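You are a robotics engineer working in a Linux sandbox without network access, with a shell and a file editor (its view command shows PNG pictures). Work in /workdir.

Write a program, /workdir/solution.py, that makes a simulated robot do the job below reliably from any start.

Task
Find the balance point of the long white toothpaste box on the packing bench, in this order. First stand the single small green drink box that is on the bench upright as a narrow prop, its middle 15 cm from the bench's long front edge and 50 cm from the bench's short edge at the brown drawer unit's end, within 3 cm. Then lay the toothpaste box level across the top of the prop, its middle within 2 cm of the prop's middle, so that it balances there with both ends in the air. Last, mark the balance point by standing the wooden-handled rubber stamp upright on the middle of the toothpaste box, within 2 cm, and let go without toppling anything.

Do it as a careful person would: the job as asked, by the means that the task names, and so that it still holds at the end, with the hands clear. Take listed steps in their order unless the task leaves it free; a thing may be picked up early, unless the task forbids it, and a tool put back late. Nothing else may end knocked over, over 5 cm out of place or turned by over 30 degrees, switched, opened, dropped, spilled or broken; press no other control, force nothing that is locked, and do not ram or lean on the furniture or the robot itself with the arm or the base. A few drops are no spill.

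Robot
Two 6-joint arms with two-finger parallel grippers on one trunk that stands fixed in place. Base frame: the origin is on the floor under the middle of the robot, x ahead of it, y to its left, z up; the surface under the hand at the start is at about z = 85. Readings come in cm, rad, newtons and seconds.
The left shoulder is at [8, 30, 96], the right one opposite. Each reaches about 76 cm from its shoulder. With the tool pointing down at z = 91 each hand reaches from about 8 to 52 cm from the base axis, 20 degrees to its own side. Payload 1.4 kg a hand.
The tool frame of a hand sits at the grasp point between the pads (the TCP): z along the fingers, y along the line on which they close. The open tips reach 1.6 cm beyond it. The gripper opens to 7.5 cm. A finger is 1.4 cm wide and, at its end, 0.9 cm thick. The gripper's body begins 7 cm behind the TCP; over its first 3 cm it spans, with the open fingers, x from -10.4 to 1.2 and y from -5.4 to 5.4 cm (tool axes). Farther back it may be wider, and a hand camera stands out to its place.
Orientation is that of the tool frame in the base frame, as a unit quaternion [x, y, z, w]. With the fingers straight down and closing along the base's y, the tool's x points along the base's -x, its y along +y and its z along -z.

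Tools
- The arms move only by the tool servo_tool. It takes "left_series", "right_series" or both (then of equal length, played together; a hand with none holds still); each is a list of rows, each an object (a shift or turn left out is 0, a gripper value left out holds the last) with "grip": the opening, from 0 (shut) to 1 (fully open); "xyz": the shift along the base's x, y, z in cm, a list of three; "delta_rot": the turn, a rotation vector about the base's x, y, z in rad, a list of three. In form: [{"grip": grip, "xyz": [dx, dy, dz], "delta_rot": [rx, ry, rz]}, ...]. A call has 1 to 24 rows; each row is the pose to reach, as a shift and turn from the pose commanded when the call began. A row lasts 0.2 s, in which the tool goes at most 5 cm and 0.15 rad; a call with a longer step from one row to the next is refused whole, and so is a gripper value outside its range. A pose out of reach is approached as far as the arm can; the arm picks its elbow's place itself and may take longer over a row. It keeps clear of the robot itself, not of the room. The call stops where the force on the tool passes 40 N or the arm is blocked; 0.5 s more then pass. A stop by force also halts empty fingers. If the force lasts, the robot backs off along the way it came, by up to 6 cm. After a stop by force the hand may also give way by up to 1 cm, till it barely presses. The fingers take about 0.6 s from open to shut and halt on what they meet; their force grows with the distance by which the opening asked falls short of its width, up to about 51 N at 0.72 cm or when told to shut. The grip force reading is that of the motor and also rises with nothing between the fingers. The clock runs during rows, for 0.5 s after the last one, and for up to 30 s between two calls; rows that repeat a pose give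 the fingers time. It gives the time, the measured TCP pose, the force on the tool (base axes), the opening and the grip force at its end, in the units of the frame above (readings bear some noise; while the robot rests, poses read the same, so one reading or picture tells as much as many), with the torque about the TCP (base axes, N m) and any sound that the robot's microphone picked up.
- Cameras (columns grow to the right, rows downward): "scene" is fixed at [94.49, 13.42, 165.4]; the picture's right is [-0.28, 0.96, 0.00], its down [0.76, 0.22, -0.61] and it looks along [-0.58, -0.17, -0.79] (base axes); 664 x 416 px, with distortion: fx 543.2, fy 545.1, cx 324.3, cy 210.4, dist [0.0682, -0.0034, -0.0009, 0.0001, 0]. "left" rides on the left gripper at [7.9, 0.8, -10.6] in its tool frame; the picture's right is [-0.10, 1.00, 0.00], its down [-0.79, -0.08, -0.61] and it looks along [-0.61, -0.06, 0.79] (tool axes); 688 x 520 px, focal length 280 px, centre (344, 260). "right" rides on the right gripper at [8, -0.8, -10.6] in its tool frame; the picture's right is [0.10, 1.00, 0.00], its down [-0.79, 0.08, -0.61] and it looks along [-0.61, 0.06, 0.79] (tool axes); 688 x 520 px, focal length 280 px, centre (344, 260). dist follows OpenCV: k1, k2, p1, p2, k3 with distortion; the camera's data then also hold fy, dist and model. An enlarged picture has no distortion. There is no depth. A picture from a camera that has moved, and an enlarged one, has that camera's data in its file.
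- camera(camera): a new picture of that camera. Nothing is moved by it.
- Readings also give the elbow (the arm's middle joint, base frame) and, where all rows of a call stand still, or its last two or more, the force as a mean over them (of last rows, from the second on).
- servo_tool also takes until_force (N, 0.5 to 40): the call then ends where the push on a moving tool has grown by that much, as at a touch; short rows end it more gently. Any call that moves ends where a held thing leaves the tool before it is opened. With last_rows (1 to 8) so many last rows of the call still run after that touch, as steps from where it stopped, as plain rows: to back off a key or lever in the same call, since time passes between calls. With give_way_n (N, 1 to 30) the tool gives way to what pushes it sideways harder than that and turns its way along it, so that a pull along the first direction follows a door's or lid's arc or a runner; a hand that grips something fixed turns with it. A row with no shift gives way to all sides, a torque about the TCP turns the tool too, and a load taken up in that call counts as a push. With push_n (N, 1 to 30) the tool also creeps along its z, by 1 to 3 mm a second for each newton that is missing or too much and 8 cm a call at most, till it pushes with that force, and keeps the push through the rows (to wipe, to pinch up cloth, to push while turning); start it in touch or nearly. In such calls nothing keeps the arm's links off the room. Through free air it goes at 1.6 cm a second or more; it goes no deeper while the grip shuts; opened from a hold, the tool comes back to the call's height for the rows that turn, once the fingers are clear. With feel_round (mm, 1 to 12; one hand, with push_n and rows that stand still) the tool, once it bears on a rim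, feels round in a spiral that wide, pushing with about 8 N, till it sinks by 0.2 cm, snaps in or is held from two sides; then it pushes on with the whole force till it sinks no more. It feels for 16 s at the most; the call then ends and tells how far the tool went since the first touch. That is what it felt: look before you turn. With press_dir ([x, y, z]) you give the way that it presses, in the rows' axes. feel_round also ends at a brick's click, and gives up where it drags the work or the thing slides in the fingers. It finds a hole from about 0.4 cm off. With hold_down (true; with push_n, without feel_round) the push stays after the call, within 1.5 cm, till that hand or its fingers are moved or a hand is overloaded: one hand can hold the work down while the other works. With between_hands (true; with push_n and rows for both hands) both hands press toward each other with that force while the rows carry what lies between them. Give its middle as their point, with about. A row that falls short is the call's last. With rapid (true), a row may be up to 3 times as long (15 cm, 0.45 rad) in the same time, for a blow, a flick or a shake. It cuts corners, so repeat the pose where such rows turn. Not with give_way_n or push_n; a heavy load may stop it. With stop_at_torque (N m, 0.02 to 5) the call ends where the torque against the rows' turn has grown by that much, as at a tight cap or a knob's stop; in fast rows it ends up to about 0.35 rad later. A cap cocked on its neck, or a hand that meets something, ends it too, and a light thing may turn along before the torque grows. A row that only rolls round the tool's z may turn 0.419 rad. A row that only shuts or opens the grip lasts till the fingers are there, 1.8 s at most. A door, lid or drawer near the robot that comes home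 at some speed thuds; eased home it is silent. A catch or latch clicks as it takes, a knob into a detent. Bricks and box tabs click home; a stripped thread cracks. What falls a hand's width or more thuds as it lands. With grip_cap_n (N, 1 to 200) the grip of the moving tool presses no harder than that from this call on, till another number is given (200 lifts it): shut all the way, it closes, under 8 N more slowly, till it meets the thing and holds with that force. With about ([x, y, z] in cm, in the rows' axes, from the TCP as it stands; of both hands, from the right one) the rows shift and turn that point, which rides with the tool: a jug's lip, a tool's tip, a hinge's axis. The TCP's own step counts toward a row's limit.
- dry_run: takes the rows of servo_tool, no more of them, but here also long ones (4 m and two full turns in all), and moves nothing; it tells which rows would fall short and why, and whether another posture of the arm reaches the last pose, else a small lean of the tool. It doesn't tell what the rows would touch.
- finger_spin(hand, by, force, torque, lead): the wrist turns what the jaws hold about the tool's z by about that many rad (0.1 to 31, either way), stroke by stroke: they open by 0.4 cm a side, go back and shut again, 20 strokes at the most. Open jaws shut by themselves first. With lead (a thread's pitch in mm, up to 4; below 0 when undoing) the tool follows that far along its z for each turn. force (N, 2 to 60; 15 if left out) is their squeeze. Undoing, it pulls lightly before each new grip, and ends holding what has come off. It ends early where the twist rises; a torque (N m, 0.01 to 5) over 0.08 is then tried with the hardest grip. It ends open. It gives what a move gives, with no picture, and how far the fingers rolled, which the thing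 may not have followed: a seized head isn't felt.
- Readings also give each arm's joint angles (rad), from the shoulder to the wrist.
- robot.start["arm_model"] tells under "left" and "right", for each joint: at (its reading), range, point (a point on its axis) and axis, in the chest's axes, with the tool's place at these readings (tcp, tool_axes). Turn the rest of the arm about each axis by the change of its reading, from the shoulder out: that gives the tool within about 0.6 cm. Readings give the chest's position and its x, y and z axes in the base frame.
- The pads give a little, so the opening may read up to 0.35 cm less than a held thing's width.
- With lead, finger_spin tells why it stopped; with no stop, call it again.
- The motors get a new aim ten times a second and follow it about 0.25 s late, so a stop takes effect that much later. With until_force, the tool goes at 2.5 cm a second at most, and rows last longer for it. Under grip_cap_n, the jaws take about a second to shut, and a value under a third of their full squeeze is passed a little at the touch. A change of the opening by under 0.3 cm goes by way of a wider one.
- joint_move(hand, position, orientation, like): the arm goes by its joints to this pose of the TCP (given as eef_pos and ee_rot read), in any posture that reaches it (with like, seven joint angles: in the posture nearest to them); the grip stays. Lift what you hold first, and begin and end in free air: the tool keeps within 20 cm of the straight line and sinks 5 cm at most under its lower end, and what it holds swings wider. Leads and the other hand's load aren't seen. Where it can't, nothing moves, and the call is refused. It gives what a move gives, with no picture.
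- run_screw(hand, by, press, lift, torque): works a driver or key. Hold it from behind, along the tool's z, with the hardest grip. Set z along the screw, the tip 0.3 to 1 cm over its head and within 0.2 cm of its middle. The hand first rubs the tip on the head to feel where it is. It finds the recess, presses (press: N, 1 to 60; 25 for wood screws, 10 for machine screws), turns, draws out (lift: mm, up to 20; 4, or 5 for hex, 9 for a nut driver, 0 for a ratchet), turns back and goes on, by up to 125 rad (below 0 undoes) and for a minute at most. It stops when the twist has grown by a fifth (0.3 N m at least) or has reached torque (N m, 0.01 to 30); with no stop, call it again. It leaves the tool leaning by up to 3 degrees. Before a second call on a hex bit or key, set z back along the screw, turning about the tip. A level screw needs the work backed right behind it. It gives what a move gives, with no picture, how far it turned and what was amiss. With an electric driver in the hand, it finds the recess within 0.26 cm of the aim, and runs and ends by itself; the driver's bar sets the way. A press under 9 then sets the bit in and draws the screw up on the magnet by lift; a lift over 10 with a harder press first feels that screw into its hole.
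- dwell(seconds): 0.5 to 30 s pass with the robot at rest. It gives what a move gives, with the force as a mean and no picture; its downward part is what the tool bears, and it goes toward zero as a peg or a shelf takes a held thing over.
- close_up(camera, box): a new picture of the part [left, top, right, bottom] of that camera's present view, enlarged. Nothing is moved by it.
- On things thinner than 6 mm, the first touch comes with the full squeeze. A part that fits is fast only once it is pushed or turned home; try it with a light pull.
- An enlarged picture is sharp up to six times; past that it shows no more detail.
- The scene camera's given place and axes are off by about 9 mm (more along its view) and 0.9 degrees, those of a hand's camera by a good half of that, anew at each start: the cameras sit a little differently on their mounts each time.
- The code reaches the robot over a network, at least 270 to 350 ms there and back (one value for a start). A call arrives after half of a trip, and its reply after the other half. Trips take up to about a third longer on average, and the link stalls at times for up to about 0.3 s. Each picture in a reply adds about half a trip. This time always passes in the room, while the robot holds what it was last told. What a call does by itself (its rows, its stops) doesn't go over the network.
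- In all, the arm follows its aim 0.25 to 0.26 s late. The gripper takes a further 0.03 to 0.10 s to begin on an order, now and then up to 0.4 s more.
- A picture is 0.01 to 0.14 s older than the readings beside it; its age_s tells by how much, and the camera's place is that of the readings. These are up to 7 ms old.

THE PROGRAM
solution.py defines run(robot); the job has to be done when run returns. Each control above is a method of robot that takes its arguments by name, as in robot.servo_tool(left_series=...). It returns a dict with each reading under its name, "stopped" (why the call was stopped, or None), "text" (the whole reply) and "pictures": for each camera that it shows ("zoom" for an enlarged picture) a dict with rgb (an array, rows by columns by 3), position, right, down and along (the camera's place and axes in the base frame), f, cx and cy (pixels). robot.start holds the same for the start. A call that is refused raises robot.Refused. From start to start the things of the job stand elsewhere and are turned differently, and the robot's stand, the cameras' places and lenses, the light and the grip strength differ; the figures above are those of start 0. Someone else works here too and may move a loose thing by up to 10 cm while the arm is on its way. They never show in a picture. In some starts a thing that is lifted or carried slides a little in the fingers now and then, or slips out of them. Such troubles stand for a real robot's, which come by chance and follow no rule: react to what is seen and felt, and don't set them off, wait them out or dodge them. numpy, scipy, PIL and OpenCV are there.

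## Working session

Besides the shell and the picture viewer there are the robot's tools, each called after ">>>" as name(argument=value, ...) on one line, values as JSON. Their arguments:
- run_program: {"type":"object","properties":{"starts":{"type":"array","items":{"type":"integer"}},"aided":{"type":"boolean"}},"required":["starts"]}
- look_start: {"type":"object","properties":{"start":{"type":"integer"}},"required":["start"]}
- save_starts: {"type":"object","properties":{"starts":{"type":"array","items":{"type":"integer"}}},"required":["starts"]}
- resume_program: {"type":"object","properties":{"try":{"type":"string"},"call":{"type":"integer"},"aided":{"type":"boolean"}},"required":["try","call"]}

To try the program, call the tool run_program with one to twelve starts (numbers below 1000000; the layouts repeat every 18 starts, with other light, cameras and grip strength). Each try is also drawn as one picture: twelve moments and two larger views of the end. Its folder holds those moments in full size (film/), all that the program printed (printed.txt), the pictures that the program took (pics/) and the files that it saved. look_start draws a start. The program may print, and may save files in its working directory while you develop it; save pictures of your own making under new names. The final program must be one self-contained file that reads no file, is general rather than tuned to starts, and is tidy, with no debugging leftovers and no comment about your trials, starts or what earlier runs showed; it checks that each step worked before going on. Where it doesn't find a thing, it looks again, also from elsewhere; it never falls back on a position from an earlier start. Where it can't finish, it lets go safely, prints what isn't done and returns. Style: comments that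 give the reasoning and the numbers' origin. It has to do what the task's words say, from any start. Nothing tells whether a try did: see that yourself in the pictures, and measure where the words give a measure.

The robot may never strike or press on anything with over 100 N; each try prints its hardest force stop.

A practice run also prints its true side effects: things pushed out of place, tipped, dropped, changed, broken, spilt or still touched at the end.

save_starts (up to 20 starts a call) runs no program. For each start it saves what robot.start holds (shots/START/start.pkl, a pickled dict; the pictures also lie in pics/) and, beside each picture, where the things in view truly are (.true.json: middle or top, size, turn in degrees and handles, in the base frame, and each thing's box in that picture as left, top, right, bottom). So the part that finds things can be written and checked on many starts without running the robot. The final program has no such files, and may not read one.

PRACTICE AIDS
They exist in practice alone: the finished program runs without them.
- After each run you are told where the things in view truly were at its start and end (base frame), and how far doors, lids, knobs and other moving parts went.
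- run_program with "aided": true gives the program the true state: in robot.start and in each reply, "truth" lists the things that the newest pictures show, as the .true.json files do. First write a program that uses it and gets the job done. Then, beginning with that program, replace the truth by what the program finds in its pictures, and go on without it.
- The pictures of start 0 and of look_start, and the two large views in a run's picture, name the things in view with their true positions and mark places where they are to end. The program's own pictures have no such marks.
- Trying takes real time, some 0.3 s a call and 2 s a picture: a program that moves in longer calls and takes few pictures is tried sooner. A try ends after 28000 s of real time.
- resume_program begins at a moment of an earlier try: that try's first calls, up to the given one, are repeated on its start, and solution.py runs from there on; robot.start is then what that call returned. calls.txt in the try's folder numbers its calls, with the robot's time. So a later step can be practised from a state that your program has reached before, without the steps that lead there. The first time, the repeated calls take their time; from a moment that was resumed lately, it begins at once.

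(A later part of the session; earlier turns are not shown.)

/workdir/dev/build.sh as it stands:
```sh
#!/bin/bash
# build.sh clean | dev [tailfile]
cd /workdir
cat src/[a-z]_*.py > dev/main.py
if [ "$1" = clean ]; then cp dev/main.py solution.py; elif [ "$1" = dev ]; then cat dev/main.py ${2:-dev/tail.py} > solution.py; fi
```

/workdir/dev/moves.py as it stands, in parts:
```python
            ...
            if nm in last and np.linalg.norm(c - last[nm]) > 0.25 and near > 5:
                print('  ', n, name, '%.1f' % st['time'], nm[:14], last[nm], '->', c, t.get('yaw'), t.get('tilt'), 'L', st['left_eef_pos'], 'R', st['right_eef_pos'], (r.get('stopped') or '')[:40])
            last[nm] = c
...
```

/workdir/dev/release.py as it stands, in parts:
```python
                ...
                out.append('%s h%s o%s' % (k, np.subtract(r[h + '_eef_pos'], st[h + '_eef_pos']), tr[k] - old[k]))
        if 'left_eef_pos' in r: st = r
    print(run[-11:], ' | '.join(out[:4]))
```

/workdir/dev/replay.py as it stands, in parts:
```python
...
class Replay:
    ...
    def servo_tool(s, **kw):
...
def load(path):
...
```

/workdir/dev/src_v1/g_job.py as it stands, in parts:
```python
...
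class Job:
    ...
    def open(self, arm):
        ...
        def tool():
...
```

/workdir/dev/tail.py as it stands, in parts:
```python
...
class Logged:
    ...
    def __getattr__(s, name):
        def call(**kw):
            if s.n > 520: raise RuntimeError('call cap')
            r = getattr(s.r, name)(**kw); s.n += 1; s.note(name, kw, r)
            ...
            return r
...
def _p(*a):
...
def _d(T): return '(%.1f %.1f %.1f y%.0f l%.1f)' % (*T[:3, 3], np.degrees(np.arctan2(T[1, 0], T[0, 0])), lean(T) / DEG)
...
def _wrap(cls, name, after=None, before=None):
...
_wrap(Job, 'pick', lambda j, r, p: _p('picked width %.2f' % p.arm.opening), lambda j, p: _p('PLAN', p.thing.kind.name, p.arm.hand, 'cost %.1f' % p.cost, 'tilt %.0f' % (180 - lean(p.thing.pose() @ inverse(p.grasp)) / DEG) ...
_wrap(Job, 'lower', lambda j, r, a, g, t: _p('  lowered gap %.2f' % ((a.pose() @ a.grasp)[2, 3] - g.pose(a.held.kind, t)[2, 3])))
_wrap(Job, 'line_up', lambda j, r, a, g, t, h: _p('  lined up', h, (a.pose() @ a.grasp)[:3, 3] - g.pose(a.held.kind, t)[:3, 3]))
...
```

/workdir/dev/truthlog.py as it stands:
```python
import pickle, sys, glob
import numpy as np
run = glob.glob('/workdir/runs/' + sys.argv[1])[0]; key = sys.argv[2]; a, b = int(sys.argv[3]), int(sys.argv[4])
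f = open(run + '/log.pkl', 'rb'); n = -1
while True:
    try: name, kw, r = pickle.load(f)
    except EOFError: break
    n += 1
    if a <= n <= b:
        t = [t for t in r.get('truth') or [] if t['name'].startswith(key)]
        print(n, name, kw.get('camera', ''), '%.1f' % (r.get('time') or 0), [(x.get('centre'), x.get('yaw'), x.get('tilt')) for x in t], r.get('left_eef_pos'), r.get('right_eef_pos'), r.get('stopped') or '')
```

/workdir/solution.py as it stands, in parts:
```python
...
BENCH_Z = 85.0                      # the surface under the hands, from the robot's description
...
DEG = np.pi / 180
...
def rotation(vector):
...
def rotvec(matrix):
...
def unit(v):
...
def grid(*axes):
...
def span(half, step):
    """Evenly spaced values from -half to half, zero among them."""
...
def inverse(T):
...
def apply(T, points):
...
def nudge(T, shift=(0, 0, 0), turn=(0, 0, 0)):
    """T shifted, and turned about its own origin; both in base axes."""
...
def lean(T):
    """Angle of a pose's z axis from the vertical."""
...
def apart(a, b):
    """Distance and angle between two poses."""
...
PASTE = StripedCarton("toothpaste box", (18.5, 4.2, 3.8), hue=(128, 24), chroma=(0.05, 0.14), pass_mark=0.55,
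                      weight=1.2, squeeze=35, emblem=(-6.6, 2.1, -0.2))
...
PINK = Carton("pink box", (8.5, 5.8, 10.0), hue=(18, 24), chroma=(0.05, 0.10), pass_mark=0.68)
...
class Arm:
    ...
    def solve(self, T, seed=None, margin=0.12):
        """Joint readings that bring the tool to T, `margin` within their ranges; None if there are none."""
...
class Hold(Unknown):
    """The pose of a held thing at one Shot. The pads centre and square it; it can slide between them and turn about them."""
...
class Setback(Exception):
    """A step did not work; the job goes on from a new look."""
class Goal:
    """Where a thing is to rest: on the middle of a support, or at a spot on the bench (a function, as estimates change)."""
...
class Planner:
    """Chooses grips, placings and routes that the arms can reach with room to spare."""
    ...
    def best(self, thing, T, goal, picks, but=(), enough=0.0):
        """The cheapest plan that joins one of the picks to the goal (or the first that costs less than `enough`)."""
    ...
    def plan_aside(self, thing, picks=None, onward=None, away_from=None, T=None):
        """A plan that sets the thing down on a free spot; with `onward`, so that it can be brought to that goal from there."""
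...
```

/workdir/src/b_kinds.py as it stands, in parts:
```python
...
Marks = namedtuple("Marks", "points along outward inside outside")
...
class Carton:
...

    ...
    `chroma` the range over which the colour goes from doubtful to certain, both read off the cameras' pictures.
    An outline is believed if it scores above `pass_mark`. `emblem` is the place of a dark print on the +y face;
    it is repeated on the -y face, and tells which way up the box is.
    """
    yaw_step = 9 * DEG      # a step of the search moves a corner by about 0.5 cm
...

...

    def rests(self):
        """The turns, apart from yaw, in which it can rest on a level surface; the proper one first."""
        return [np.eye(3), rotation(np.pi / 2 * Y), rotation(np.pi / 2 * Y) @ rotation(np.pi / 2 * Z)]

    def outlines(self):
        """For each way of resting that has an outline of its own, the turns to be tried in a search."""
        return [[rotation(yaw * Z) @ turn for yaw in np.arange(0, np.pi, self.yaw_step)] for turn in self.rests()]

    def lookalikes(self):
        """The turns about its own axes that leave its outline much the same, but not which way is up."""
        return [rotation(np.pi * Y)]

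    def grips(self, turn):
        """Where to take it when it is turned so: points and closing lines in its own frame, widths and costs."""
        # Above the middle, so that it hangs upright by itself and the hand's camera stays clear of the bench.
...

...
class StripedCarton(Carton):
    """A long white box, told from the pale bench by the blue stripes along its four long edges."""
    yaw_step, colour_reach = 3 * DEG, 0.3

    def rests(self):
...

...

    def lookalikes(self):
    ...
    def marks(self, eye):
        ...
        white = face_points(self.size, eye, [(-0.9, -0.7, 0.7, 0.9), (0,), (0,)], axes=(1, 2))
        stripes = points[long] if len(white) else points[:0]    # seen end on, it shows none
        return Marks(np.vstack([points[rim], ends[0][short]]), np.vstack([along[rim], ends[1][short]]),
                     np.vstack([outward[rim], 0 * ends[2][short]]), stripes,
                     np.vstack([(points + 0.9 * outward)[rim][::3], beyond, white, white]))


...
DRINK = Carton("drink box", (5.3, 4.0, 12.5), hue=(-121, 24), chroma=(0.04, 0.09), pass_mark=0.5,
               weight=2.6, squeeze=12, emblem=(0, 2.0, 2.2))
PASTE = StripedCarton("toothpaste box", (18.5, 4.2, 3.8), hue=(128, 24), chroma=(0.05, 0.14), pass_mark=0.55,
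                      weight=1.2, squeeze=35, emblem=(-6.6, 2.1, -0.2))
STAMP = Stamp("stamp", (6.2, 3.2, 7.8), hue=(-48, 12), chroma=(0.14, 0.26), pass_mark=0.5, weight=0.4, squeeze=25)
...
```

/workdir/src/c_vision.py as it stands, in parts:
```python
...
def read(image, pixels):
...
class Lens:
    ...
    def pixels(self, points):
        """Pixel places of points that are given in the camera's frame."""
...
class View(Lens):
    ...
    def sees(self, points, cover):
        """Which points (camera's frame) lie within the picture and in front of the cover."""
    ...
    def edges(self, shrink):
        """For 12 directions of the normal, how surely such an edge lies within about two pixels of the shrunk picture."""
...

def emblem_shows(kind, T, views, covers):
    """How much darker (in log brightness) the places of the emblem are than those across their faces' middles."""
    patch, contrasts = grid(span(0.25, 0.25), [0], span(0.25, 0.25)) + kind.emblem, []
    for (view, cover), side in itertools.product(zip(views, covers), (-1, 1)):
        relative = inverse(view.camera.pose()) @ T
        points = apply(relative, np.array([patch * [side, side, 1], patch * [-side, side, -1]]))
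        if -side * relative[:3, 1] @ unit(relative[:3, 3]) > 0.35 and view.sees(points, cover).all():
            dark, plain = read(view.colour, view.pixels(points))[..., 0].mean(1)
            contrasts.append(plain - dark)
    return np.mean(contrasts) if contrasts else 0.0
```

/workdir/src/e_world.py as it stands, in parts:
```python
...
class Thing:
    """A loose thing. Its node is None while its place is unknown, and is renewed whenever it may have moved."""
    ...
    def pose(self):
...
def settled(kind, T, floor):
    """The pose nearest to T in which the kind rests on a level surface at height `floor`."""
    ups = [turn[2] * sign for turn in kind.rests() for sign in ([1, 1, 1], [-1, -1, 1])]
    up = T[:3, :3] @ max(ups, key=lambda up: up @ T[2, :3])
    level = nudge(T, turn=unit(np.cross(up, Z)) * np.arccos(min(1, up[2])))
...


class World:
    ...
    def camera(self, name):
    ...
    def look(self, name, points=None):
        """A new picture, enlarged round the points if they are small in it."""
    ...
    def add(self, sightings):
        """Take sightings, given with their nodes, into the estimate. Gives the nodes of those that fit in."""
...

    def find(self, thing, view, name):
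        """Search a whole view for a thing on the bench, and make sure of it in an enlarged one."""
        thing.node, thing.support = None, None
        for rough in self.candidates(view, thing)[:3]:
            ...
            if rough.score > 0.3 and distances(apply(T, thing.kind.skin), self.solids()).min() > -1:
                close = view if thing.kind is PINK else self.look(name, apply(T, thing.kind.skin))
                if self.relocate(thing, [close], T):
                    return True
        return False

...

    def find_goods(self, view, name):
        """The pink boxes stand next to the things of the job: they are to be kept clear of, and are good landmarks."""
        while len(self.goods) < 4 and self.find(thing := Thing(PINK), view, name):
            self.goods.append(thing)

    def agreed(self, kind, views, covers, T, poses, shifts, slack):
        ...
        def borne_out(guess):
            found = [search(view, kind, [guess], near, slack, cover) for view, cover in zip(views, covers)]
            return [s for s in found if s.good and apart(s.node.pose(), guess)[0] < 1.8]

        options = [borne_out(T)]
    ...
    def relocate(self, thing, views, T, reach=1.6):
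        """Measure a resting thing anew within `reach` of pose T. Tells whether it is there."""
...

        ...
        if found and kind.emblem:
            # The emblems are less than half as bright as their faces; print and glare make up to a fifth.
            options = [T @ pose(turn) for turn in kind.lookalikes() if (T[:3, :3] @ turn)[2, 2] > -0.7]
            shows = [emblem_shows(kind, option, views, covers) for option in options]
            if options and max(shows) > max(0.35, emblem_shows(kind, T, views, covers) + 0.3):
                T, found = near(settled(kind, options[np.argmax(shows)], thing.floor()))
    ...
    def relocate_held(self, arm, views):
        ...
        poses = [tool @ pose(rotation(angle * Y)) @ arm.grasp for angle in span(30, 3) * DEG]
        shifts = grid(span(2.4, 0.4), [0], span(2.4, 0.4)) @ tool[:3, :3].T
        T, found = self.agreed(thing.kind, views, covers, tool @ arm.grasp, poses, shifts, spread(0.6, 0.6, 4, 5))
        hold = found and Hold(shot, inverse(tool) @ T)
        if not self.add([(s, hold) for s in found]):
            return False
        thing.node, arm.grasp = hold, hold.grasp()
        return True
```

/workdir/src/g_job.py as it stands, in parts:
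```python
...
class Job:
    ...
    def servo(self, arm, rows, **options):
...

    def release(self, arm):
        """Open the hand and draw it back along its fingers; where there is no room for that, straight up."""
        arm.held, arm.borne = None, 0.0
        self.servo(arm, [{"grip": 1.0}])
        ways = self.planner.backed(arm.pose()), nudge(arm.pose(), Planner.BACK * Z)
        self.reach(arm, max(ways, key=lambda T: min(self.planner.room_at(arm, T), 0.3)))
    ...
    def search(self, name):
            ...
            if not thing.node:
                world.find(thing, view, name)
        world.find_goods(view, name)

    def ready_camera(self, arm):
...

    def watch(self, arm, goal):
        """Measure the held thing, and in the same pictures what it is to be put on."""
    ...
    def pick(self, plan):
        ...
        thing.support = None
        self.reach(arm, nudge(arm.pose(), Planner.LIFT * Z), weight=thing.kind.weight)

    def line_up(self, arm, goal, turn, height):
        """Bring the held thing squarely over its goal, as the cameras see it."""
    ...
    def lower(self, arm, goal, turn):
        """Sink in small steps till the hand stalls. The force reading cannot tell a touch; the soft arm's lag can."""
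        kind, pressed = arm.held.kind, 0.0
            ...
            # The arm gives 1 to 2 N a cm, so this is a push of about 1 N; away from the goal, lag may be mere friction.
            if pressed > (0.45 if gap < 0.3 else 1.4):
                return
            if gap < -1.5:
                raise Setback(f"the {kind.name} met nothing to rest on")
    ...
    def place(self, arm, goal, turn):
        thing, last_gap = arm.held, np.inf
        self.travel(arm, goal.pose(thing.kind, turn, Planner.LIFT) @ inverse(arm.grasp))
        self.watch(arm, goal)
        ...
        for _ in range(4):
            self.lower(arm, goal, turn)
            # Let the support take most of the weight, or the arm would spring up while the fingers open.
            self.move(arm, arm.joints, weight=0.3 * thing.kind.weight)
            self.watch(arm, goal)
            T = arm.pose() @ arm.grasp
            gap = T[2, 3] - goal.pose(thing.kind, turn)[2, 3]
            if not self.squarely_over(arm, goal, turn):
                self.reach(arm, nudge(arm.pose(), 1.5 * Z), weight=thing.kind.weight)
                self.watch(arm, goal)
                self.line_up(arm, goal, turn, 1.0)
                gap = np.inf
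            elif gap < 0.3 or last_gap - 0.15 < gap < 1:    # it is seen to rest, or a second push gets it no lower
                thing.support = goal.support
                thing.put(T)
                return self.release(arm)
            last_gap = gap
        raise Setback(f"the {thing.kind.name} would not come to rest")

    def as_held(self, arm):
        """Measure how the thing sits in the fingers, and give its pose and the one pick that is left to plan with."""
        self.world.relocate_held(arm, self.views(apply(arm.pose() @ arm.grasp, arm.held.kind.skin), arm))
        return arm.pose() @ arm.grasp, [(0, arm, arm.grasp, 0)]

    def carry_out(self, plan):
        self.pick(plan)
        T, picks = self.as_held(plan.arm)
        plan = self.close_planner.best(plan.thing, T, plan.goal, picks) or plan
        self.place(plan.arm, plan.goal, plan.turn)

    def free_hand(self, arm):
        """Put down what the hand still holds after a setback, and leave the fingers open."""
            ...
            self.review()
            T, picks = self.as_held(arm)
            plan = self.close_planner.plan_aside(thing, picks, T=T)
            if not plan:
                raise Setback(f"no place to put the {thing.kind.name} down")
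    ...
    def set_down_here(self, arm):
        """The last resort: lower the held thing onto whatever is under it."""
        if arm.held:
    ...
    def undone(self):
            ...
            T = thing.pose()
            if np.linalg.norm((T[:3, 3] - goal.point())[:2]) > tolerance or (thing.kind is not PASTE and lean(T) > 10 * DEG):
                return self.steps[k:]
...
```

```bash
cd /workdir; python dev/slips.py '01[0-9]_*' | cut -c1-200 | head -40; ls runs | tr '\n' ' '
```

```text
012_start11 100 since grip 7.2s 25 [48.18, 21.84, 91.31] e commanded pose is now the measured one rubbe ([33.2, -14.8, 88.9], 0)
012_start16 45 since grip 12.2s 12 [52.22, 5.56, 101.5] e commanded pose is now the measured one barle ([58.8, -2.3, 91.2], None)
012_start4 101 since grip 13.0s 25 [56.15, 11.43, 93.01] e commanded pose is now the measured one rubbe ([42.6, -12.9, 88.9], 0)
002_start0 003_start0 004_start0 005_start0 006_start0 007_start1 007_start12 007_start2 007_start8 009_start0 010_start0 011_start1 011_start2 011_start3 011_start5 012_start10 012_start11 012_start12 012_start13 012_start14 012_start15 012_start16 012_start4 012_start6 012_start7 012_start8 012_start9 013_start10 013_start14 013_start17 013_start9 
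```

```bash
cd /workdir; python dev/truthlog.py 012_start11 rubb 94 103 | cut -c1-170; python dev/truthlog.py 012_start16 barl 38 48 | cut -c1-170;  python dev/truthlog.py 012_start4 rubb 94 104 | cut -c1-170; grep -n "SETBACK" runs/01[123]_*/trace.txt | grep -v start17 | grep -v 012_start9 | grep -v 012_start10 | cut -c1-150 | head -40
```

```text
94 close_up scene 0.0 [([33.2, -14.8, 88.9], 140.0, 0)] None None 
95 servo_tool  177.4 [([33.2, -14.8, 88.9], 140.0, 0)] [48.0, 21.86, 88.14] [38.44, -34.95, 112.93] 
96 servo_tool  179.2 [([33.2, -14.8, 88.9], 140.0, 0)] [48.21, 21.86, 91.22] [38.44, -34.95, 112.94] 
97 camera left 0.0 [([33.2, -14.8, 88.9], 140.0, 0)] None None 
98 close_up right 0.0 [([33.2, -14.8, 88.9], 140.0, 0)] None None 
99 close_up scene 0.0 [([33.2, -14.8, 88.9], 140.0, 0)] None None 
100 servo_tool  184.6 [([33.2, -14.8, 88.9], 140.0, 0)] [48.18, 21.84, 91.31] [38.45, -34.94, 112.93] stopped in row 1 (left hand): the held thing left the tool; the comm
101 servo_tool  186.0 [([33.2, -14.8, 88.9], 140.0, 0)] [48.29, 21.86, 91.33] [38.45, -34.93, 112.94] 
102 camera left 0.0 [([33.2, -14.8, 88.9], 140.0, 0)] None None 
103 close_up right 0.0 [([33.2, -14.8, 88.9], 140.0, 0)] None None 
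38 close_up scene 0.0 [([59.8, -5.3, 91.2], 125.0, 0)] None None 
39 servo_tool  92.6 [([59.8, -5.3, 91.2], None, None)] [37.6, 34.08, 111.47] [60.43, -5.68, 93.3] 
40 servo_tool  94.7 [([59.5, -5.4, 92.6], None, None)] [37.6, 34.08, 111.47] [60.2, -5.7, 94.96] 
41 servo_tool  96.7 [([59.8, -5.4, 91.5], None, None)] [37.6, 34.08, 111.47] [60.79, -5.6, 97.44] 
42 camera right 0.0 [([59.8, -5.4, 91.5], None, None)] None None 
43 close_up left 0.0 [([59.8, -5.3, 91.5], None, None)] None None 
44 close_up scene 0.0 [([59.9, -5.3, 91.5], None, None)] None None 
45 servo_tool  104.8 [([58.8, -2.2, 91.2], None, None)] [37.58, 34.11, 111.47] [52.22, 5.56, 101.5] stopped in row 10 (right hand): the held thing left the tool; the comm
46 servo_tool  106.3 [([58.8, -2.3, 91.2], None, None)] [37.59, 34.06, 111.47] [52.25, 5.4, 103.04] 
47 servo_tool  107.8 [([58.8, -2.3, 91.2], None, None)] [37.59, 34.06, 111.47] [52.25, 5.46, 103.21] 
48 close_up left 0.0 [([58.8, -2.3, 91.2], None, None)] None None 
94 close_up scene 0.0 [([42.6, -12.9, 88.9], -22.0, 0)] None None 
95 servo_tool  174.7 [([42.6, -12.9, 88.9], -22.0, 0)] [55.68, 11.59, 88.39] [36.86, -34.02, 111.84] 
96 servo_tool  177.1 [([42.6, -12.9, 88.9], -22.0, 0)] [55.69, 11.69, 90.5] [36.86, -34.02, 111.85] 
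97 servo_tool  178.4 [([42.6, -12.9, 88.9], -22.0, 0)] [55.65, 11.74, 91.59] [36.86, -34.01, 111.85] 
98 camera left 0.0 [([42.6, -12.9, 88.9], -22.0, 0)] None None 
99 close_up right 0.0 [([42.6, -12.9, 88.9], -22.0, 0)] None None 
100 close_up scene 0.0 [([42.6, -12.9, 88.9], -22.0, 0)] None None 
101 servo_tool  187.7 [([42.6, -12.9, 88.9], -22.0, 0)] [56.15, 11.43, 93.01] [36.86, -34.01, 111.87] stopped in row 1 (left hand): the held thing left the tool; the comm
102 servo_tool  189.2 [([42.6, -12.9, 88.9], -22.0, 0)] [56.13, 11.46, 93.0] [36.86, -34.01, 111.87] 
103 camera left 0.0 [([42.6, -12.9, 88.9], -22.0, 0)] None None 
104 close_up right 0.0 [([42.6, -12.9, 88.9], -22.0, 0)] None None 
runs/012_start11/trace.txt:53:[ 75 141s] SETBACK the toothpaste box is not where it was
runs/012_start11/trace.txt:71:[100 185s] SETBACK the toothpaste box slipped out of the fingers
runs/012_start11/trace.txt:150:[257 504s] SETBACK the stamp would not line up with its place
runs/012_start13/trace.txt:56:[ 82 159s] SETBACK the toothpaste box is not where it was
runs/012_start14/trace.txt:56:[ 80 158s] SETBACK the toothpaste box is not where it was
runs/012_start14/trace.txt:63:[ 87 177s] SETBACK no way found to move the toothpaste box
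runs/012_start16/trace.txt:34:[ 45 105s] SETBACK the right arm was stopped: stopped in row 10 (right hand): the held thing left the tool; the commande
runs/012_start16/trace.txt:35:[ 46 106s] SETBACK the drink box slipped out of the fingers
runs/012_start16/trace.txt:76:[121 231s] SETBACK the toothpaste box is not where it was
runs/012_start4/trace.txt:63:[101 188s] SETBACK the toothpaste box slipped out of the fingers
runs/012_start7/trace.txt:56:[ 83 161s] SETBACK the toothpaste box is not where it was
```

```bash
cd /workdir; grep -h "  held" runs/012_*/trace.txt runs/013_*/trace.txt | sed -E 's/.*l[0-9.]+\) (.*) grasp.*/\1/' | sed -E 's/[0-9.]+//g' | sort | uniq -c | sort -rn | head; cp -r src dev/src_v2
python - <<'E'
import re
p='src/b_kinds.py'; s=open(p).read()
s=s.replace('''    An outline is believed if it scores above `pass_mark`. `emblem` is the place of a dark print on the +y face;
    it is repeated on the -y face, and tells which way up the box is.
''','''    An outline is believed if it scores above `pass_mark`. `emblem` is the place and hue of a print on the +y face;
    it is repeated on the -y face, and tells which way up the box is.
''')
s=s.replace('''    def rests(self):
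        return [np.eye(3), rotation(np.pi / 2 * X)]

    def outlines(self):
        return super().outlines()[:1]   # its section is nearly square

''','''    def rests(self):
        return [rotation(k * np.pi / 2 * X) for k in range(4)]

''')
s=s.replace('''    """A long white box, told from the pale bench by the blue stripes along its four long edges."""''',
'''    """A long white box, told from the pale bench by the blue stripes along the long edges of its top and sides."""''')
s=s.replace('''        stripes = points[long] if len(white) else points[:0]    # seen end on, it shows none
        return Marks(np.vstack([points[rim], ends[0][short]]), np.vstack([along[rim], ends[1][short]]),
                     np.vstack([outward[rim], 0 * ends[2][short]]), stripes,
                     np.vstack([(points + 0.9 * outward)[rim][::3], beyond, white, white]))
''','''        # Its bottom is plain, so a lower edge shows a stripe only with its side in view; seen end on, none does.
        plain = long & (points[:, 2] < 0) & (points[:, 1] * (eye[1] - points[:, 1]) < 0.2)
        stripes = points[long & ~plain] if len(white) else points[:0]
        return Marks(np.vstack([points[rim], ends[0][short]]), np.vstack([along[rim], ends[1][short]]),
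                     np.vstack([(outward * ~plain[:, None])[rim], 0 * ends[2][short]]), stripes,
                     np.vstack([(points + 0.9 * outward)[rim][::3], beyond, white, white, points[plain][::2]]))
''')
s=s.replace('''    def grips(self, turn):
        # The knob is round''','''    def lookalikes(self):
        return []

    def grips(self, turn):
        # The knob is round''')
s=s.replace('emblem=(0, 2.0, 2.2))','emblem=((0, 2.0, 2.2), 0))').replace('emblem=(-6.6, 2.1, -0.2))','emblem=((-6.6, 2.1, -0.2), 128))')
open(p,'w').write(s)

p='src/c_vision.py'; s=open(p).read()
a=s.index('def emblem_shows')
s=s[:a]+'''def emblem_shows(kind, T, views, covers):
    """How much more chroma of the emblem's hue its places have than the plain ones across their faces' middles."""
    place, hue = kind.emblem
    patch, contrasts = grid(span(0.25, 0.25), [0], span(0.25, 0.25)) + place, []
    for (view, cover), side in itertools.product(zip(views, covers), (-1, 1)):
        relative = inverse(view.camera.pose()) @ T
        points = apply(relative, np.array([patch * [side, side, 1], patch * [-side, side, -1]]))
        if -side * relative[:3, 1] @ unit(relative[:3, 3]) > 0.35 and view.sees(points, cover).all():
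            printed, plain = read(view.colour, view.pixels(points)).mean(1)
            contrasts.append((printed - plain) @ [0, np.cos(hue * DEG), np.sin(hue * DEG)])
    return np.mean(contrasts) if contrasts else 0.0
'''
open(p,'w').write(s)

p='src/e_world.py'; s=open(p).read()
s=s.replace('''    ups = [turn[2] * sign for turn in kind.rests() for sign in ([1, 1, 1], [-1, -1, 1])]
''','''    ups = [(turn @ alike)[2] * sign for turn in kind.rests() for alike in [np.eye(3)] + kind.lookalikes()
           for sign in ([1, 1, 1], [-1, -1, 1])]
''')
s=s.replace('''            options = [T @ pose(turn) for turn in kind.lookalikes() if (T[:3, :3] @ turn)[2, 2] > -0.7]
''','''            options = [T @ pose(turn) for turn in kind.lookalikes()]
''').replace("if options and max(shows)","if max(shows)")
open(p,'w').write(s)
E
cat > dev/r3.py <<'E'
# r3.py RUN upto : replay with dev build; log votes and emblems
import sys, os; sys.path.insert(0, '/workdir/dev')
from replay import *
d = '/tmp/rp_' + sys.argv[1]; os.makedirs(d, exist_ok=True); os.chdir(d)
R = Replay(sys.argv[1], int(sys.argv[2])); g = load('/workdir/solution.py')
g['_flush'] = lambda keep: g['_VIEWS'].__delitem__(slice(0, -8))
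old = g['World'].agreed
def agreed(w, kind, views, covers, T, poses, shifts, slack):
    r = old(w, kind, views, covers, T, poses, shifts, slack)
    if r[1]:
        f = [g['search'](v, kind, [r[0]], g['grid'](*[g['span'](0.8, 0.4)] * 3), slack, c) for v, c in zip(views, covers)]
        g['_p']('   VOTE', kind.name, '%.2f' % sum(s.share * (s.score - kind.pass_mark) for s in f), ' '.join('%.2f/%.2f' % (s.score, s.share) for s in f))
    return r
g['World'].agreed = agreed
es = g['emblem_shows']
def emblem_shows(kind, T, *a):
    r = es(kind, T, *a); g['_p']('   EMB', kind.name, 'lean %.0f' % np.degrees(g['lean'](T)), '%.2f' % r); return r
g['emblem_shows'] = emblem_shows
try: g['run'](R)
except End: pass
E
dev/build.sh dev; export OMP_NUM_THREADS=1 OPENBLAS_NUM_THREADS=1
(for r in 013_start17 013_start9 012_start12; do timeout 280 python dev/r3.py $r 170; done) & (for r in 013_start10 013_start14 012_start6; do timeout 280 python dev/r3.py $r 170; done); wait
```

```text
    245 r l s
    119 l r s
     11 r s
      5 l
      3 l s
      3 l r
      2 r l
Setback: the left hand met something
Setback: the left hand met something
Setback: the left hand met something
Setback: the right hand met something
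Setback: the right hand met something
calls 153 cpu 114
Setback: the left hand met something
Setback: no clear way for the left arm
Setback: no clear way for the left arm
Setback: no clear way for the left arm
Setback: no clear way for the left arm
Setback: no clear way for the left arm
Setback: no clear way for the left arm
Setback: no clear way for the left arm
Setback: no clear way for the left arm
Setback: no clear way for the left arm
Setback: no clear way for the left arm
Setback: no clear way for the left arm
Setback: no clear way for the left arm
Setback: no clear way for the left arm
Setback: no clear way for the left arm
Not done: the placing of the drink box, the toothpaste box, the stamp
calls 73 cpu 105
calls 29 cpu 35
calls 170 cpu 141
calls 28 cpu 41
```

```bash
cd /tmp; for r in 013_start17 013_start9 013_start10 013_start14 012_start6 012_start12; do echo == $r; grep EMB rp_$r/trace.txt | awk '{k=$(NF-4)" "$(NF-1); a[k]=a[k]" "$NF} END{for(k in a) print k":"a[k]}' | cut -c1-220; grep VOTE rp_$r/trace.txt | sed -E 's/.*VOTE //' | awk '{ if ($2=="box") v=$3; else v=$2; if (v<0.3) print }' | head -12; done; tail -5 rp_013_start10/trace.txt | cut -c1-200
```

```text
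== 013_start17
toothpaste 0: 0.00
drink 0: 0.00 0.00 0.96 0.85 0.89
toothpaste 1: 0.00
toothpaste 179: 0.00
drink 180: 0.00 0.00 -0.96 -0.85 -0.89
toothpaste 180: 0.00
toothpaste 90: 0.01 -0.01 -0.00 0.00
toothpaste box 0.22 0.77/1.00
pink box 0.16 0.84/1.00
pink box 0.17 0.86/0.97
stamp 0.13 0.75/0.51
== 013_start9
toothpaste 91: 0.00 -0.05 -0.08
toothpaste 92: -0.01 -0.02 -0.01
drink 0: 0.71 0.47 0.57 0.00 0.00
toothpaste 1: 0.37 0.46 0.50
toothpaste 2: 0.44 0.45 0.44
toothpaste 178: -0.44 -0.45 -0.44
toothpaste 179: -0.37 -0.46 -0.50
toothpaste 88: 0.01 0.02 0.01
toothpaste 89: -0.00 0.05 0.08
drink 180: -0.71 -0.47 -0.57 0.00 0.00
pink box 0.10 0.78/1.00
pink box 0.13 0.85/0.73
toothpaste box 0.26 0.62/0.75 0.80/0.34 0.81/0.47
== 013_start10
drink 0: 0.49 0.48 0.47 0.00
toothpaste 0: 0.30 0.00 0.00 0.17
drink 179: -0.44
toothpaste 1: 0.00
drink 1: 0.44
toothpaste 179: 0.00
drink 180: -0.49 -0.48 -0.47 0.00
toothpaste 180: -0.30 0.00 0.00 -0.17
toothpaste 90: -0.00 0.00 -0.00 0.00 0.02 -0.02 -0.00 0.00 0.00 -0.00
toothpaste box 0.24 0.79/1.00
pink box 0.17 0.85/1.00
pink box 0.15 0.84/0.92
== 013_start14
drink 0: 0.26 0.27 0.29
toothpaste 1: 0.00
toothpaste 179: 0.00
drink 180: -0.26 -0.27 -0.29
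toothpaste 90: -0.00 0.00
drink box 0.27 0.77/1.00
toothpaste box 0.19 0.74/1.00
pink box 0.13 0.83/0.91
pink box 0.22 0.90/1.00
== 012_start6
drink 178: -0.49
toothpaste 0: 0.19
drink 179: 0.00 -0.49
drink 1: 0.00 0.49
drink 2: 0.49
toothpaste 180: -0.19
toothpaste 90: -0.00 0.00
toothpaste box 0.24 0.79/1.00
stamp 0.26 0.76/1.00
pink box 0.10 0.78/1.00
pink box 0.10 0.78/1.00
== 012_start12
drink 179: -0.47
toothpaste 0: 0.25
drink 0: 0.00 0.46
drink 1: 0.47
drink 180: 0.00 -0.46
toothpaste 180: -0.25
toothpaste 90: 0.00 -0.00
drink box 0.27 0.77/1.00
toothpaste box 0.25 0.80/1.00
pink box 0.22 0.90/1.00
pink box 0.21 0.89/1.00
pink box 0.01 0.70/0.45
[142 304s]     reach right (45.3 7.6 110.0 y-140 l121.9) miss [-0.02 -0.06 -1.41] 1.8 deg
[145 304s]    VOTE stamp 0.63 0.84/0.87 0.72/0.77 0.90/0.41
[145 304s]   held (45.1 7.8 106.3 y175 l0.8) r0.84 l0.63 s0.91 grasp [1.84 0.03 1.35] true [44.6, 8.5, 106.3] y177.0 t2 err [ 0.53 -0.72 -0.04]
[148 312s] SETBACK the right hand met something
[151 325s] SETBACK the right hand met something
```

```bash
cd /workdir; python - <<'E'
def sub(p, *pairs):
    s=open(p).read()
    for a,b in pairs:
        assert s.count(a)==1, (p, a, s.count(a))
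        s=s.replace(a,b)
    open(p,'w').write(s)
sub('src/e_world.py',
('''            # The emblems are less than half as bright as their faces; print and glare make up to a fifth.
''','''            # An emblem makes 0.17 or more, depending on the camera; grain and shadows make less than 0.08.
'''),
('''            if max(shows) > max(0.35, emblem_shows(kind, T, views, covers) + 0.3):''',
 '''            if max(shows) > max(0, emblem_shows(kind, T, views, covers)) + 0.13:'''),
('''            return [s for s in found if s.good and apart(s.node.pose(), guess)[0] < 1.8]
''','''            # A view that plainly shows nothing there outvotes one doubtful match, but not a clear one.
            vote = sum(max(-0.15, s.share * (s.score - kind.pass_mark)) for s in found)
            return [s for s in found if vote > 0 and s.good and apart(s.node.pose(), guess)[0] < 1.8]
'''),
('''    def find(self, thing, view, name):
        """Search a whole view for a thing on the bench, and make sure of it in an enlarged one."""
''','''    def find(self, thing, view, cameras=()):
        """Search a whole view for a thing on the bench, and make sure of it in enlarged views of these cameras."""
'''),
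('''                close = view if thing.kind is PINK else self.look(name, apply(T, thing.kind.skin))
                if self.relocate(thing, [close], T):
''','''                if self.relocate(thing, [self.look(name, apply(T, thing.kind.skin)) for name in cameras] or [view], T):
'''),
('''    def find_goods(self, view, name):''','''    def find_goods(self, view):'''),
('''self.find(thing := Thing(PINK), view, name)''','''self.find(thing := Thing(PINK), view)'''),
('''        shifts = grid(span(2.4, 0.4), [0], span(2.4, 0.4)) @ tool[:3, :3].T
''','''        shifts = grid(span(3.6, 0.4), [0], span(3.6, 0.4)) @ tool[:3, :3].T
'''),
('''        hold = found and Hold(shot, inverse(tool) @ T)
        if not self.add([(s, hold) for s in found]):
            return False
''','''        # The hand's own camera sees it too foreshortened to place it alone.
        if all(s.lens.camera is shot for s in found):
            return False
        hold = Hold(shot, inverse(tool) @ T)
        if not self.add([(s, hold) for s in found]):
            return False
'''))
sub('src/g_job.py',
('''                world.find(thing, view, name)
        world.find_goods(view, name)
''','''                world.find(thing, view, self.cameras())
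        world.find_goods(view)
'''),
('''    def release(self, arm):
        """Open the hand and draw it back along its fingers; where there is no room for that, straight up."""
        arm.held, arm.borne = None, 0.0
        self.servo(arm, [{"grip": 1.0}])
''','''    def release(self, arm, pressed=0.0):
        """Open the hand and draw it back along its fingers; where there is no room for that, straight up."""
        arm.held, arm.borne = None, 0.0
        # After a touch the command lies below the hand, by the push and by 1 cm of friction. Left so, it would sink.
        self.servo(arm, [{"grip": 1.0}, {"xyz": [0, 0, min(pressed, 2.5) + 1]}])
'''),
('''        self.reach(arm, nudge(arm.pose(), Planner.LIFT * Z), weight=thing.kind.weight)

''','''        gripped = arm.grasp
        self.reach(arm, nudge(arm.pose(), Planner.LIFT * Z), weight=thing.kind.weight)
        self.measure_grasp(arm)
        if apart(arm.grasp, gripped)[0] > 1.5:      # the pads reach about 2.5 cm down the sides of the things
            self.set_down_here(arm)
            raise Setback(f"the {thing.kind.name} slid in the fingers")

'''),
('''            if pressed > (0.45 if gap < 0.3 else 1.4):
                return
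''','''            if pressed > (0.45 if gap < 0.3 else 1.4):
                return pressed
'''),
('''        """Sink in small steps till the hand stalls. The force reading cannot tell a touch; the soft arm's lag can."""''',
 '''        """Sink in small steps till the hand stalls, and give its lag. The force reading cannot tell a touch; the lag can."""'''),
('''        thing, last_gap = arm.held, np.inf
''','''        thing, last_gap, pressed = arm.held, np.inf, 0.0
'''),
('''            self.lower(arm, goal, turn)
            # Let''','''            pressed += self.lower(arm, goal, turn)
            # Let'''),
('''                gap = np.inf
''','''                gap, pressed = np.inf, 0.0
'''),
('''                return self.release(arm)
''','''                return self.release(arm, pressed)
'''),
('''    def as_held(self, arm):
        """Measure how the thing sits in the fingers, and give its pose and the one pick that is left to plan with."""
        self.world.relocate_held(arm, self.views(apply(arm.pose() @ arm.grasp, arm.held.kind.skin), arm))
        return arm.pose() @ arm.grasp, [(0, arm, arm.grasp, 0)]

    def carry_out(self, plan):
        self.pick(plan)
        T, picks = self.as_held(plan.arm)
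        plan = self.close_planner.best(plan.thing, T, plan.goal, picks) or plan
        self.place(plan.arm, plan.goal, plan.turn)
''','''    def carry_out(self, plan):
        arm = plan.arm
        self.pick(plan)
        # It sits a little differently in the fingers than was planned, so another turn may now be the best.
        plan = self.close_planner.best(plan.thing, arm.pose() @ arm.grasp, plan.goal, [(0, arm, arm.grasp, 0)]) or plan
        self.place(arm, plan.goal, plan.turn)
'''),
('''            T, picks = self.as_held(arm)
            plan = self.close_planner.plan_aside(thing, picks, T=T)
''','''            self.measure_grasp(arm)
            plan = self.close_planner.plan_aside(thing, [(0, arm, arm.grasp, 0)], T=arm.pose() @ arm.grasp)
'''),
('''    def watch(self, arm, goal):''','''    def measure_grasp(self, arm):
        self.world.relocate_held(arm, self.views(apply(arm.pose() @ arm.grasp, arm.held.kind.skin), arm))

    def watch(self, arm, goal):'''),
('''            T = arm.pose() @ arm.grasp
            with suppress(Setback):
                self.lower(arm, Goal(spot=np.r_[T[:2, 3], BENCH_Z].copy), T[:3, :3])
            if arm.held:
                arm.held.node = None
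            self.release(arm)
''','''            thing, T, pressed = arm.held, arm.pose() @ arm.grasp, 0.0
            with suppress(Setback):
                pressed = self.lower(arm, Goal(spot=np.r_[T[:2, 3], BENCH_Z].copy), T[:3, :3])
            thing.node = None
            self.release(arm, pressed)
'''),
('''        """The last resort: lower the held thing onto whatever is under it."""''','''        """Lower the held thing onto whatever is under it, and let go."""'''),
('''(thing.kind is not PASTE and lean(T) > 10 * DEG)''','''(thing.kind is not PASTE and abs(T[2, 2]) < 0.98)'''))
E
cat > dev/sab.py <<'E'


# ---- sabotage (development only): drop the thing once during its carry
_SAB = %s
_done = []
_travel = Job.travel
def _sab_travel(j, arm, T):
    sc = _SAB.get(tuple(j.robot.start['left_eef_pos'] + j.robot.start['right_eef_pos']), [])
    for k, (name, share, height, tilt) in enumerate(sc):
        if arm.held and arm.held.kind.name.startswith(name) and k not in _done:
            _done.append(k)
            A = arm.pose()
            if share < 1:
                M = pose(rotation(share * rotvec(T[:3, :3] @ A[:3, :3].T)) @ A[:3, :3], A[:3, 3] + share * (T[:3, 3] - A[:3, 3]))
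                M[2, 3] = A[2, 3] + height
            else: M = nudge(T, height * Z)
            for sign in (1, -1):
                if arm.solve(M @ pose(rotation(sign * tilt * DEG * Y)), arm.joints, 0.1) is not None: M = M @ pose(rotation(sign * tilt * DEG * Y)); break
            _travel(j, arm, M)
            _p('SABOTAGE', name, _d(arm.pose() @ arm.grasp))
            j.robot.servo_tool(**{arm.hand + '_series': [{'grip': min(1, (arm.opening + 1.5) / 7.5)}] * 4})
            j.servo(arm, [{'grip': 0.0}])
    return _travel(j, arm, T)
Job.travel = _sab_travel
E
cat > dev/mksab.py <<'E'
import sys, pickle
sc = eval(sys.argv[1]); T = {}
for s, v in sc.items():
    st = pickle.load(open('/workdir/shots/%d/start.pkl' % s, 'rb')); T[tuple(st['left_eef_pos'] + st['right_eef_pos'])] = v
open('/workdir/dev/tail_sab.py', 'w').write(open('/workdir/dev/tail.py').read() + open('/workdir/dev/sab.py').read() % repr(T))
E
python - <<'E'
p='/workdir/dev/tail.py'; s=open(p).read()
s=s.replace("_wrap(Job, 'lower',","_wrap(Job, 'measure_grasp', lambda j, r, a: _p('  slid %.2f' % apart(a.grasp, _G[0])[0]), lambda j, a: _G.__setitem__(0, a.grasp)); _G = [None]\n_wrap(Job, 'lower',")
s=s.replace("if s.n > 520:","if s.n > 700:")
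open(p,'w').write(s)
E
python dev/mksab.py "{100:[('stamp',0.4,14,0)],101:[('tooth',0.3,12,15)],102:[('drink',0.5,4,25)]}"; dev/build.sh dev dev/tail_sab.py; python -c "
import ast;ast.parse(open('/workdir/solution.py').read())"; tail -22 solution.py | head -5
```

```text
# ---- sabotage (development only): drop the thing once during its carry
_SAB = {(39.67, 29.92, 88.58, 39.79, -29.78, 88.44): [('stamp', 0.4, 14, 0)], (39.76, 30.29, 88.56, 39.81, -29.95, 88.44): [('tooth', 0.3, 12, 15)], (39.62, 30.28, 88.64, 39.82, -30.24, 88.46): [('drink', 0.5, 4, 25)]}
_done = []
_travel = Job.travel
def _sab_travel(j, arm, T):
```

>>> run_program(starts=[17,100,101,102], aided=true)

```text
start 17: the program ran to its end; ended at 636 s after 299 calls; force stops 0; side effects: none; picture: runs/014_start17/film.png
truly, at the start (base frame, cm): barley tea drink box middle [59.2, -19.0, 91.2], turned 105.0 degrees; packing bench top [72.5, -26.0, 85.0], turned -90.0 degrees; toothpaste box middle [54.7, 15.0, 86.9], turned -130.0 degrees; rubber stamp middle [48.4, -12.5, 88.9], turned 148.0 degrees; pink tampon box middle [70.5, 16.0, 90.0], turned -87.0 degrees; yellow pad pack middle [79.0, 32.0, 90.4], turned -76.0 degrees; goods-in card middle [70.5, -60.5, 85.0], turned -87.0 degrees; pink tampon box middle [72.0, 0.0, 90.0], turned -99.0 degrees
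truly, at the end (base frame, cm): barley tea drink box middle [50.4, -1.5, 91.2]; packing bench top [72.5, -26.0, 85.0], turned -90.0 degrees; toothpaste box middle [50.1, -1.8, 99.3], turned 140.0 degrees; rubber stamp middle [50.1, -2.1, 105.1], turned 143.0 degrees; scale power switch middle [63.9, -36.2, 87.2], turned to -9.0 degrees (shut -9.0, open 9.0); pink tampon box middle [70.5, 16.0, 90.0], turned -87.0 degrees; bench scale middle [72.5, -42.0, 85.9], turned -90.0 degrees
truly, parts that move: scale power switch turns from -9 (shut) to 9 (open) degrees: -9 at the start, -9 to -9 on the way, -9 at the end; bench scale tare button slides from 0 (shut) to 2 (open) mm: -0 at the start, -0 to -0 on the way, -0 at the end; printer power switch turns from -9 (shut) to 9 (open) degrees: -9 at the start, -9 to -9 on the way, -9 at the end; reader power switch turns from -9 (shut) to 9 (open) degrees: -9 at the start, -9 to -9 on the way, -9 at the end; reader clear key slides from 0 (shut) to 3 (open) mm: -0 at the start, -0 to -0 on the way, -0 at the end; printer lid latch slides from 0 (shut) to 7 (open) mm: -0 at the start, -0 to -0 on the way, -0 at the end; print key slides from 0 (shut) to 3 (open) mm: -0 at the start, -0 to -0 on the way, -0 at the end
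Setback: the toothpaste box is not where it was
Setback: a pose is out of the right arm's reach
Done: prop, toothpaste box and stamp stand.
calls 299 cpu 417

start 100: the program ran to its end; ended at 491 s after 242 calls; force stops 0; side effects: stamp tipped; stamp was dropped, not set down; picture: runs/014_start100/film.png
truly, at the start (base frame, cm): barley tea drink box middle [52.7, 3.2, 91.2], turned -6.0 degrees; packing bench top [67.5, -16.0, 85.0], turned -90.0 degrees; toothpaste box middle [46.3, 24.9, 86.9], turned 45.0 degrees; rubber stamp middle [41.8, -10.0, 88.9], turned 116.0 degrees; scale power switch middle [58.9, -26.2, 87.2], turned to -9.0 degrees (shut -9.0, open 9.0); bench scale tare button middle [58.9, -37.5, 86.9], slid to -0.0 (shut 0.0, open 0.2); pink tampon box middle [65.5, 26.0, 90.0], turned -87.0 degrees; bench scale middle [67.5, -32.0, 85.9], turned -90.0 degrees; goods-in card middle [65.5, -50.5, 85.0], turned -87.0 degrees; pink tampon box middle [67.0, 10.0, 90.0], turned -99.0 degrees; yellow pad pack middle [74.0, 42.0, 90.4], turned -76.0 degrees; yellow pad pack middle [79.0, 24.0, 90.4], turned -95.0 degrees
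truly, at the end (base frame, cm): barley tea drink box middle [45.0, 8.9, 91.2]; packing bench top [67.5, -16.0, 85.0], turned -90.0 degrees; toothpaste box middle [44.9, 8.8, 99.3], turned -19.0 degrees; rubber stamp middle [45.7, -0.2, 86.6], turned 153.0 degrees; bench scale tare button middle [58.9, -37.5, 86.9], slid to -0.0 (shut 0.0, open 0.2); scale power switch middle [58.9, -26.2, 87.2], turned to -9.0 degrees (shut -9.0, open 9.0); pink tampon box middle [65.5, 26.0, 90.0], turned -87.0 degrees; bench scale middle [67.5, -32.0, 85.9], turned -90.0 degrees; goods-in card middle [65.5, -50.5, 85.0], turned -87.0 degrees; yellow pad pack middle [74.0, 42.0, 90.4], turned -76.0 degrees
truly, parts that move: scale power switch turns from -9 (shut) to 9 (open) degrees: -9 at the start, -9 to -9 on the way, -9 at the end; bench scale tare button slides from 0 (shut) to 2 (open) mm: -0 at the start, -0 to -0 on the way, -0 at the end; reader power switch turns from -9 (shut) to 9 (open) degrees: -9 at the start, -9 to -9 on the way, -9 at the end; reader clear key slides from 0 (shut) to 3 (open) mm: -0 at the start, -0 to -0 on the way, -0 at the end; printer power switch turns from -9 (shut) to 9 (open) degrees: -9 at the start, -9 to -9 on the way, -9 at the end
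Setback: the stamp slipped out of the fingers
Setback: the stamp is not where it was
Setback: the stamp is not where it was
Setback: a pose is out of the right arm's reach
Setback: a pose is out of the right arm's reach
Setback: no way found to move the stamp
Setback: no way found to move the stamp
Setback: no way found to move the stamp
Setback: no way found to move the stamp
Setback: no way found to move the stamp
Setback: no way found to move the stamp
Setback: no way found to move the stamp
Not done: the placing of the stamp
calls 242 cpu 216

start 101: the program ran to its end; ended at 579 s after 285 calls; force stops 0; side effects: none; picture: runs/014_start101/film.png
truly, at the start (base frame, cm): barley tea drink box middle [53.7, -11.8, 91.2], turned -118.0 degrees; toothpaste box middle [50.1, 17.2, 86.9], turned 176.0 degrees; rubber stamp middle [33.2, -14.8, 88.9], turned 140.0 degrees; scale power switch middle [58.9, -31.2, 87.2], turned to -9.0 degrees (shut -9.0, open 9.0); pink tampon box middle [65.5, 21.0, 90.0], turned -87.0 degrees; bench scale middle [67.5, -37.0, 85.9], turned -90.0 degrees; yellow pad pack middle [74.0, 37.0, 90.4], turned -76.0 degrees; goods-in card middle [65.5, -55.5, 85.0], turned -87.0 degrees; pink tampon box middle [67.0, 5.0, 90.0], turned -99.0 degrees
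truly, at the end (base frame, cm): barley tea drink box middle [44.8, 4.4, 91.2]; packing bench top [67.5, -21.0, 85.0], turned -90.0 degrees; toothpaste box middle [44.7, 4.5, 99.3], turned 130.0 degrees; rubber stamp middle [44.6, 4.4, 105.1], turned 124.0 degrees; scale power switch middle [58.9, -31.2, 87.2], turned to -9.0 degrees (shut -9.0, open 9.0); pink tampon box middle [65.5, 21.0, 90.0], turned -87.0 degrees; bench scale middle [67.5, -37.0, 85.9], turned -90.0 degrees; yellow pad pack middle [74.0, 37.0, 90.4], turned -76.0 degrees; goods-in card middle [65.5, -55.5, 85.0], turned -87.0 degrees
truly, parts that move: scale power switch turns from -9 (shut) to 9 (open) degrees: -9 at the start, -9 to -9 on the way, -9 at the end; bench scale tare button slides from 0 (shut) to 2 (open) mm: -0 at the start, -0 to -0 on the way, -0 at the end; printer power switch turns from -9 (shut) to 9 (open) degrees: -9 at the start, -9 to -9 on the way, -9 at the end; reader power switch turns from -9 (shut) to 9 (open) degrees: -9 at the start, -9 to -9 on the way, -9 at the end; reader clear key slides from 0 (shut) to 3 (open) mm: -0 at the start, -0 to -0 on the way, -0 at the end; printer lid latch slides from 0 (shut) to 7 (open) mm: -0 at the start, -0 to -0 on the way, -0 at the end; print key slides from 0 (shut) to 3 (open) mm: -0 at the start, -0 to -0 on the way, -0 at the end
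Setback: the toothpaste box is not where it was
Setback: the toothpaste box is not where it was
Setback: the toothpaste box is not where it was
Setback: the toothpaste box slipped out of the fingers
Setback: a pose is out of the left arm's reach
Done: prop, toothpaste box and stamp stand.
calls 285 cpu 274

start 102: the program ran to its end; ended at 607 s after 316 calls; force stops 0; side effects: none; picture: runs/014_start102/film.png
truly, at the start (base frame, cm): barley tea drink box middle [59.9, -10.2, 91.2], turned -177.0 degrees; packing bench top [72.5, -26.0, 85.0], turned -90.0 degrees; toothpaste box middle [52.5, 13.5, 86.9], turned 120.0 degrees; rubber stamp middle [37.7, -15.7, 88.9], turned 60.0 degrees; scale power switch middle [63.9, -36.2, 87.2], turned to -9.0 degrees (shut -9.0, open 9.0); bench scale tare button middle [63.9, -47.5, 86.9], slid to -0.0 (shut 0.0, open 0.2); pink tampon box middle [70.5, 16.0, 90.0], turned -87.0 degrees; bench scale middle [72.5, -42.0, 85.9], turned -90.0 degrees; goods-in card middle [70.5, -60.5, 85.0], turned -87.0 degrees; pink tampon box middle [72.0, 0.0, 90.0], turned -99.0 degrees
truly, at the end (base frame, cm): barley tea drink box middle [50.3, -0.9, 91.2]; packing bench top [72.5, -26.0, 85.0], turned -90.0 degrees; toothpaste box middle [50.4, -0.9, 99.3], turned 167.0 degrees; rubber stamp middle [50.6, -1.2, 105.1], turned 167.0 degrees; scale power switch middle [63.9, -36.2, 87.2], turned to -9.0 degrees (shut -9.0, open 9.0); bench scale tare button middle [63.9, -47.5, 86.9], slid to -0.0 (shut 0.0, open 0.2); bench scale middle [72.5, -42.0, 85.9], turned -90.0 degrees
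truly, parts that move: scale power switch turns from -9 (shut) to 9 (open) degrees: -9 at the start, -9 to -9 on the way, -9 at the end; bench scale tare button slides from 0 (shut) to 2 (open) mm: -0 at the start, -0 to -0 on the way, -0 at the end; reader power switch turns from -9 (shut) to 9 (open) degrees: -9 at the start, -9 to -9 on the way, -9 at the end; reader clear key slides from 0 (shut) to 3 (open) mm: -0 at the start, -0 to -0 on the way, -0 at the end; printer power switch turns from -9 (shut) to 9 (open) degrees: -9 at the start, -9 to -9 on the way, -9 at the end
Setback: the drink box slipped out of the fingers
Setback: a pose is out of the right arm's reach
Setback: the toothpaste box is not where it was
Setback: the toothpaste box is not where it was
Done: prop, toothpaste box and stamp stand.
calls 316 cpu 229
```

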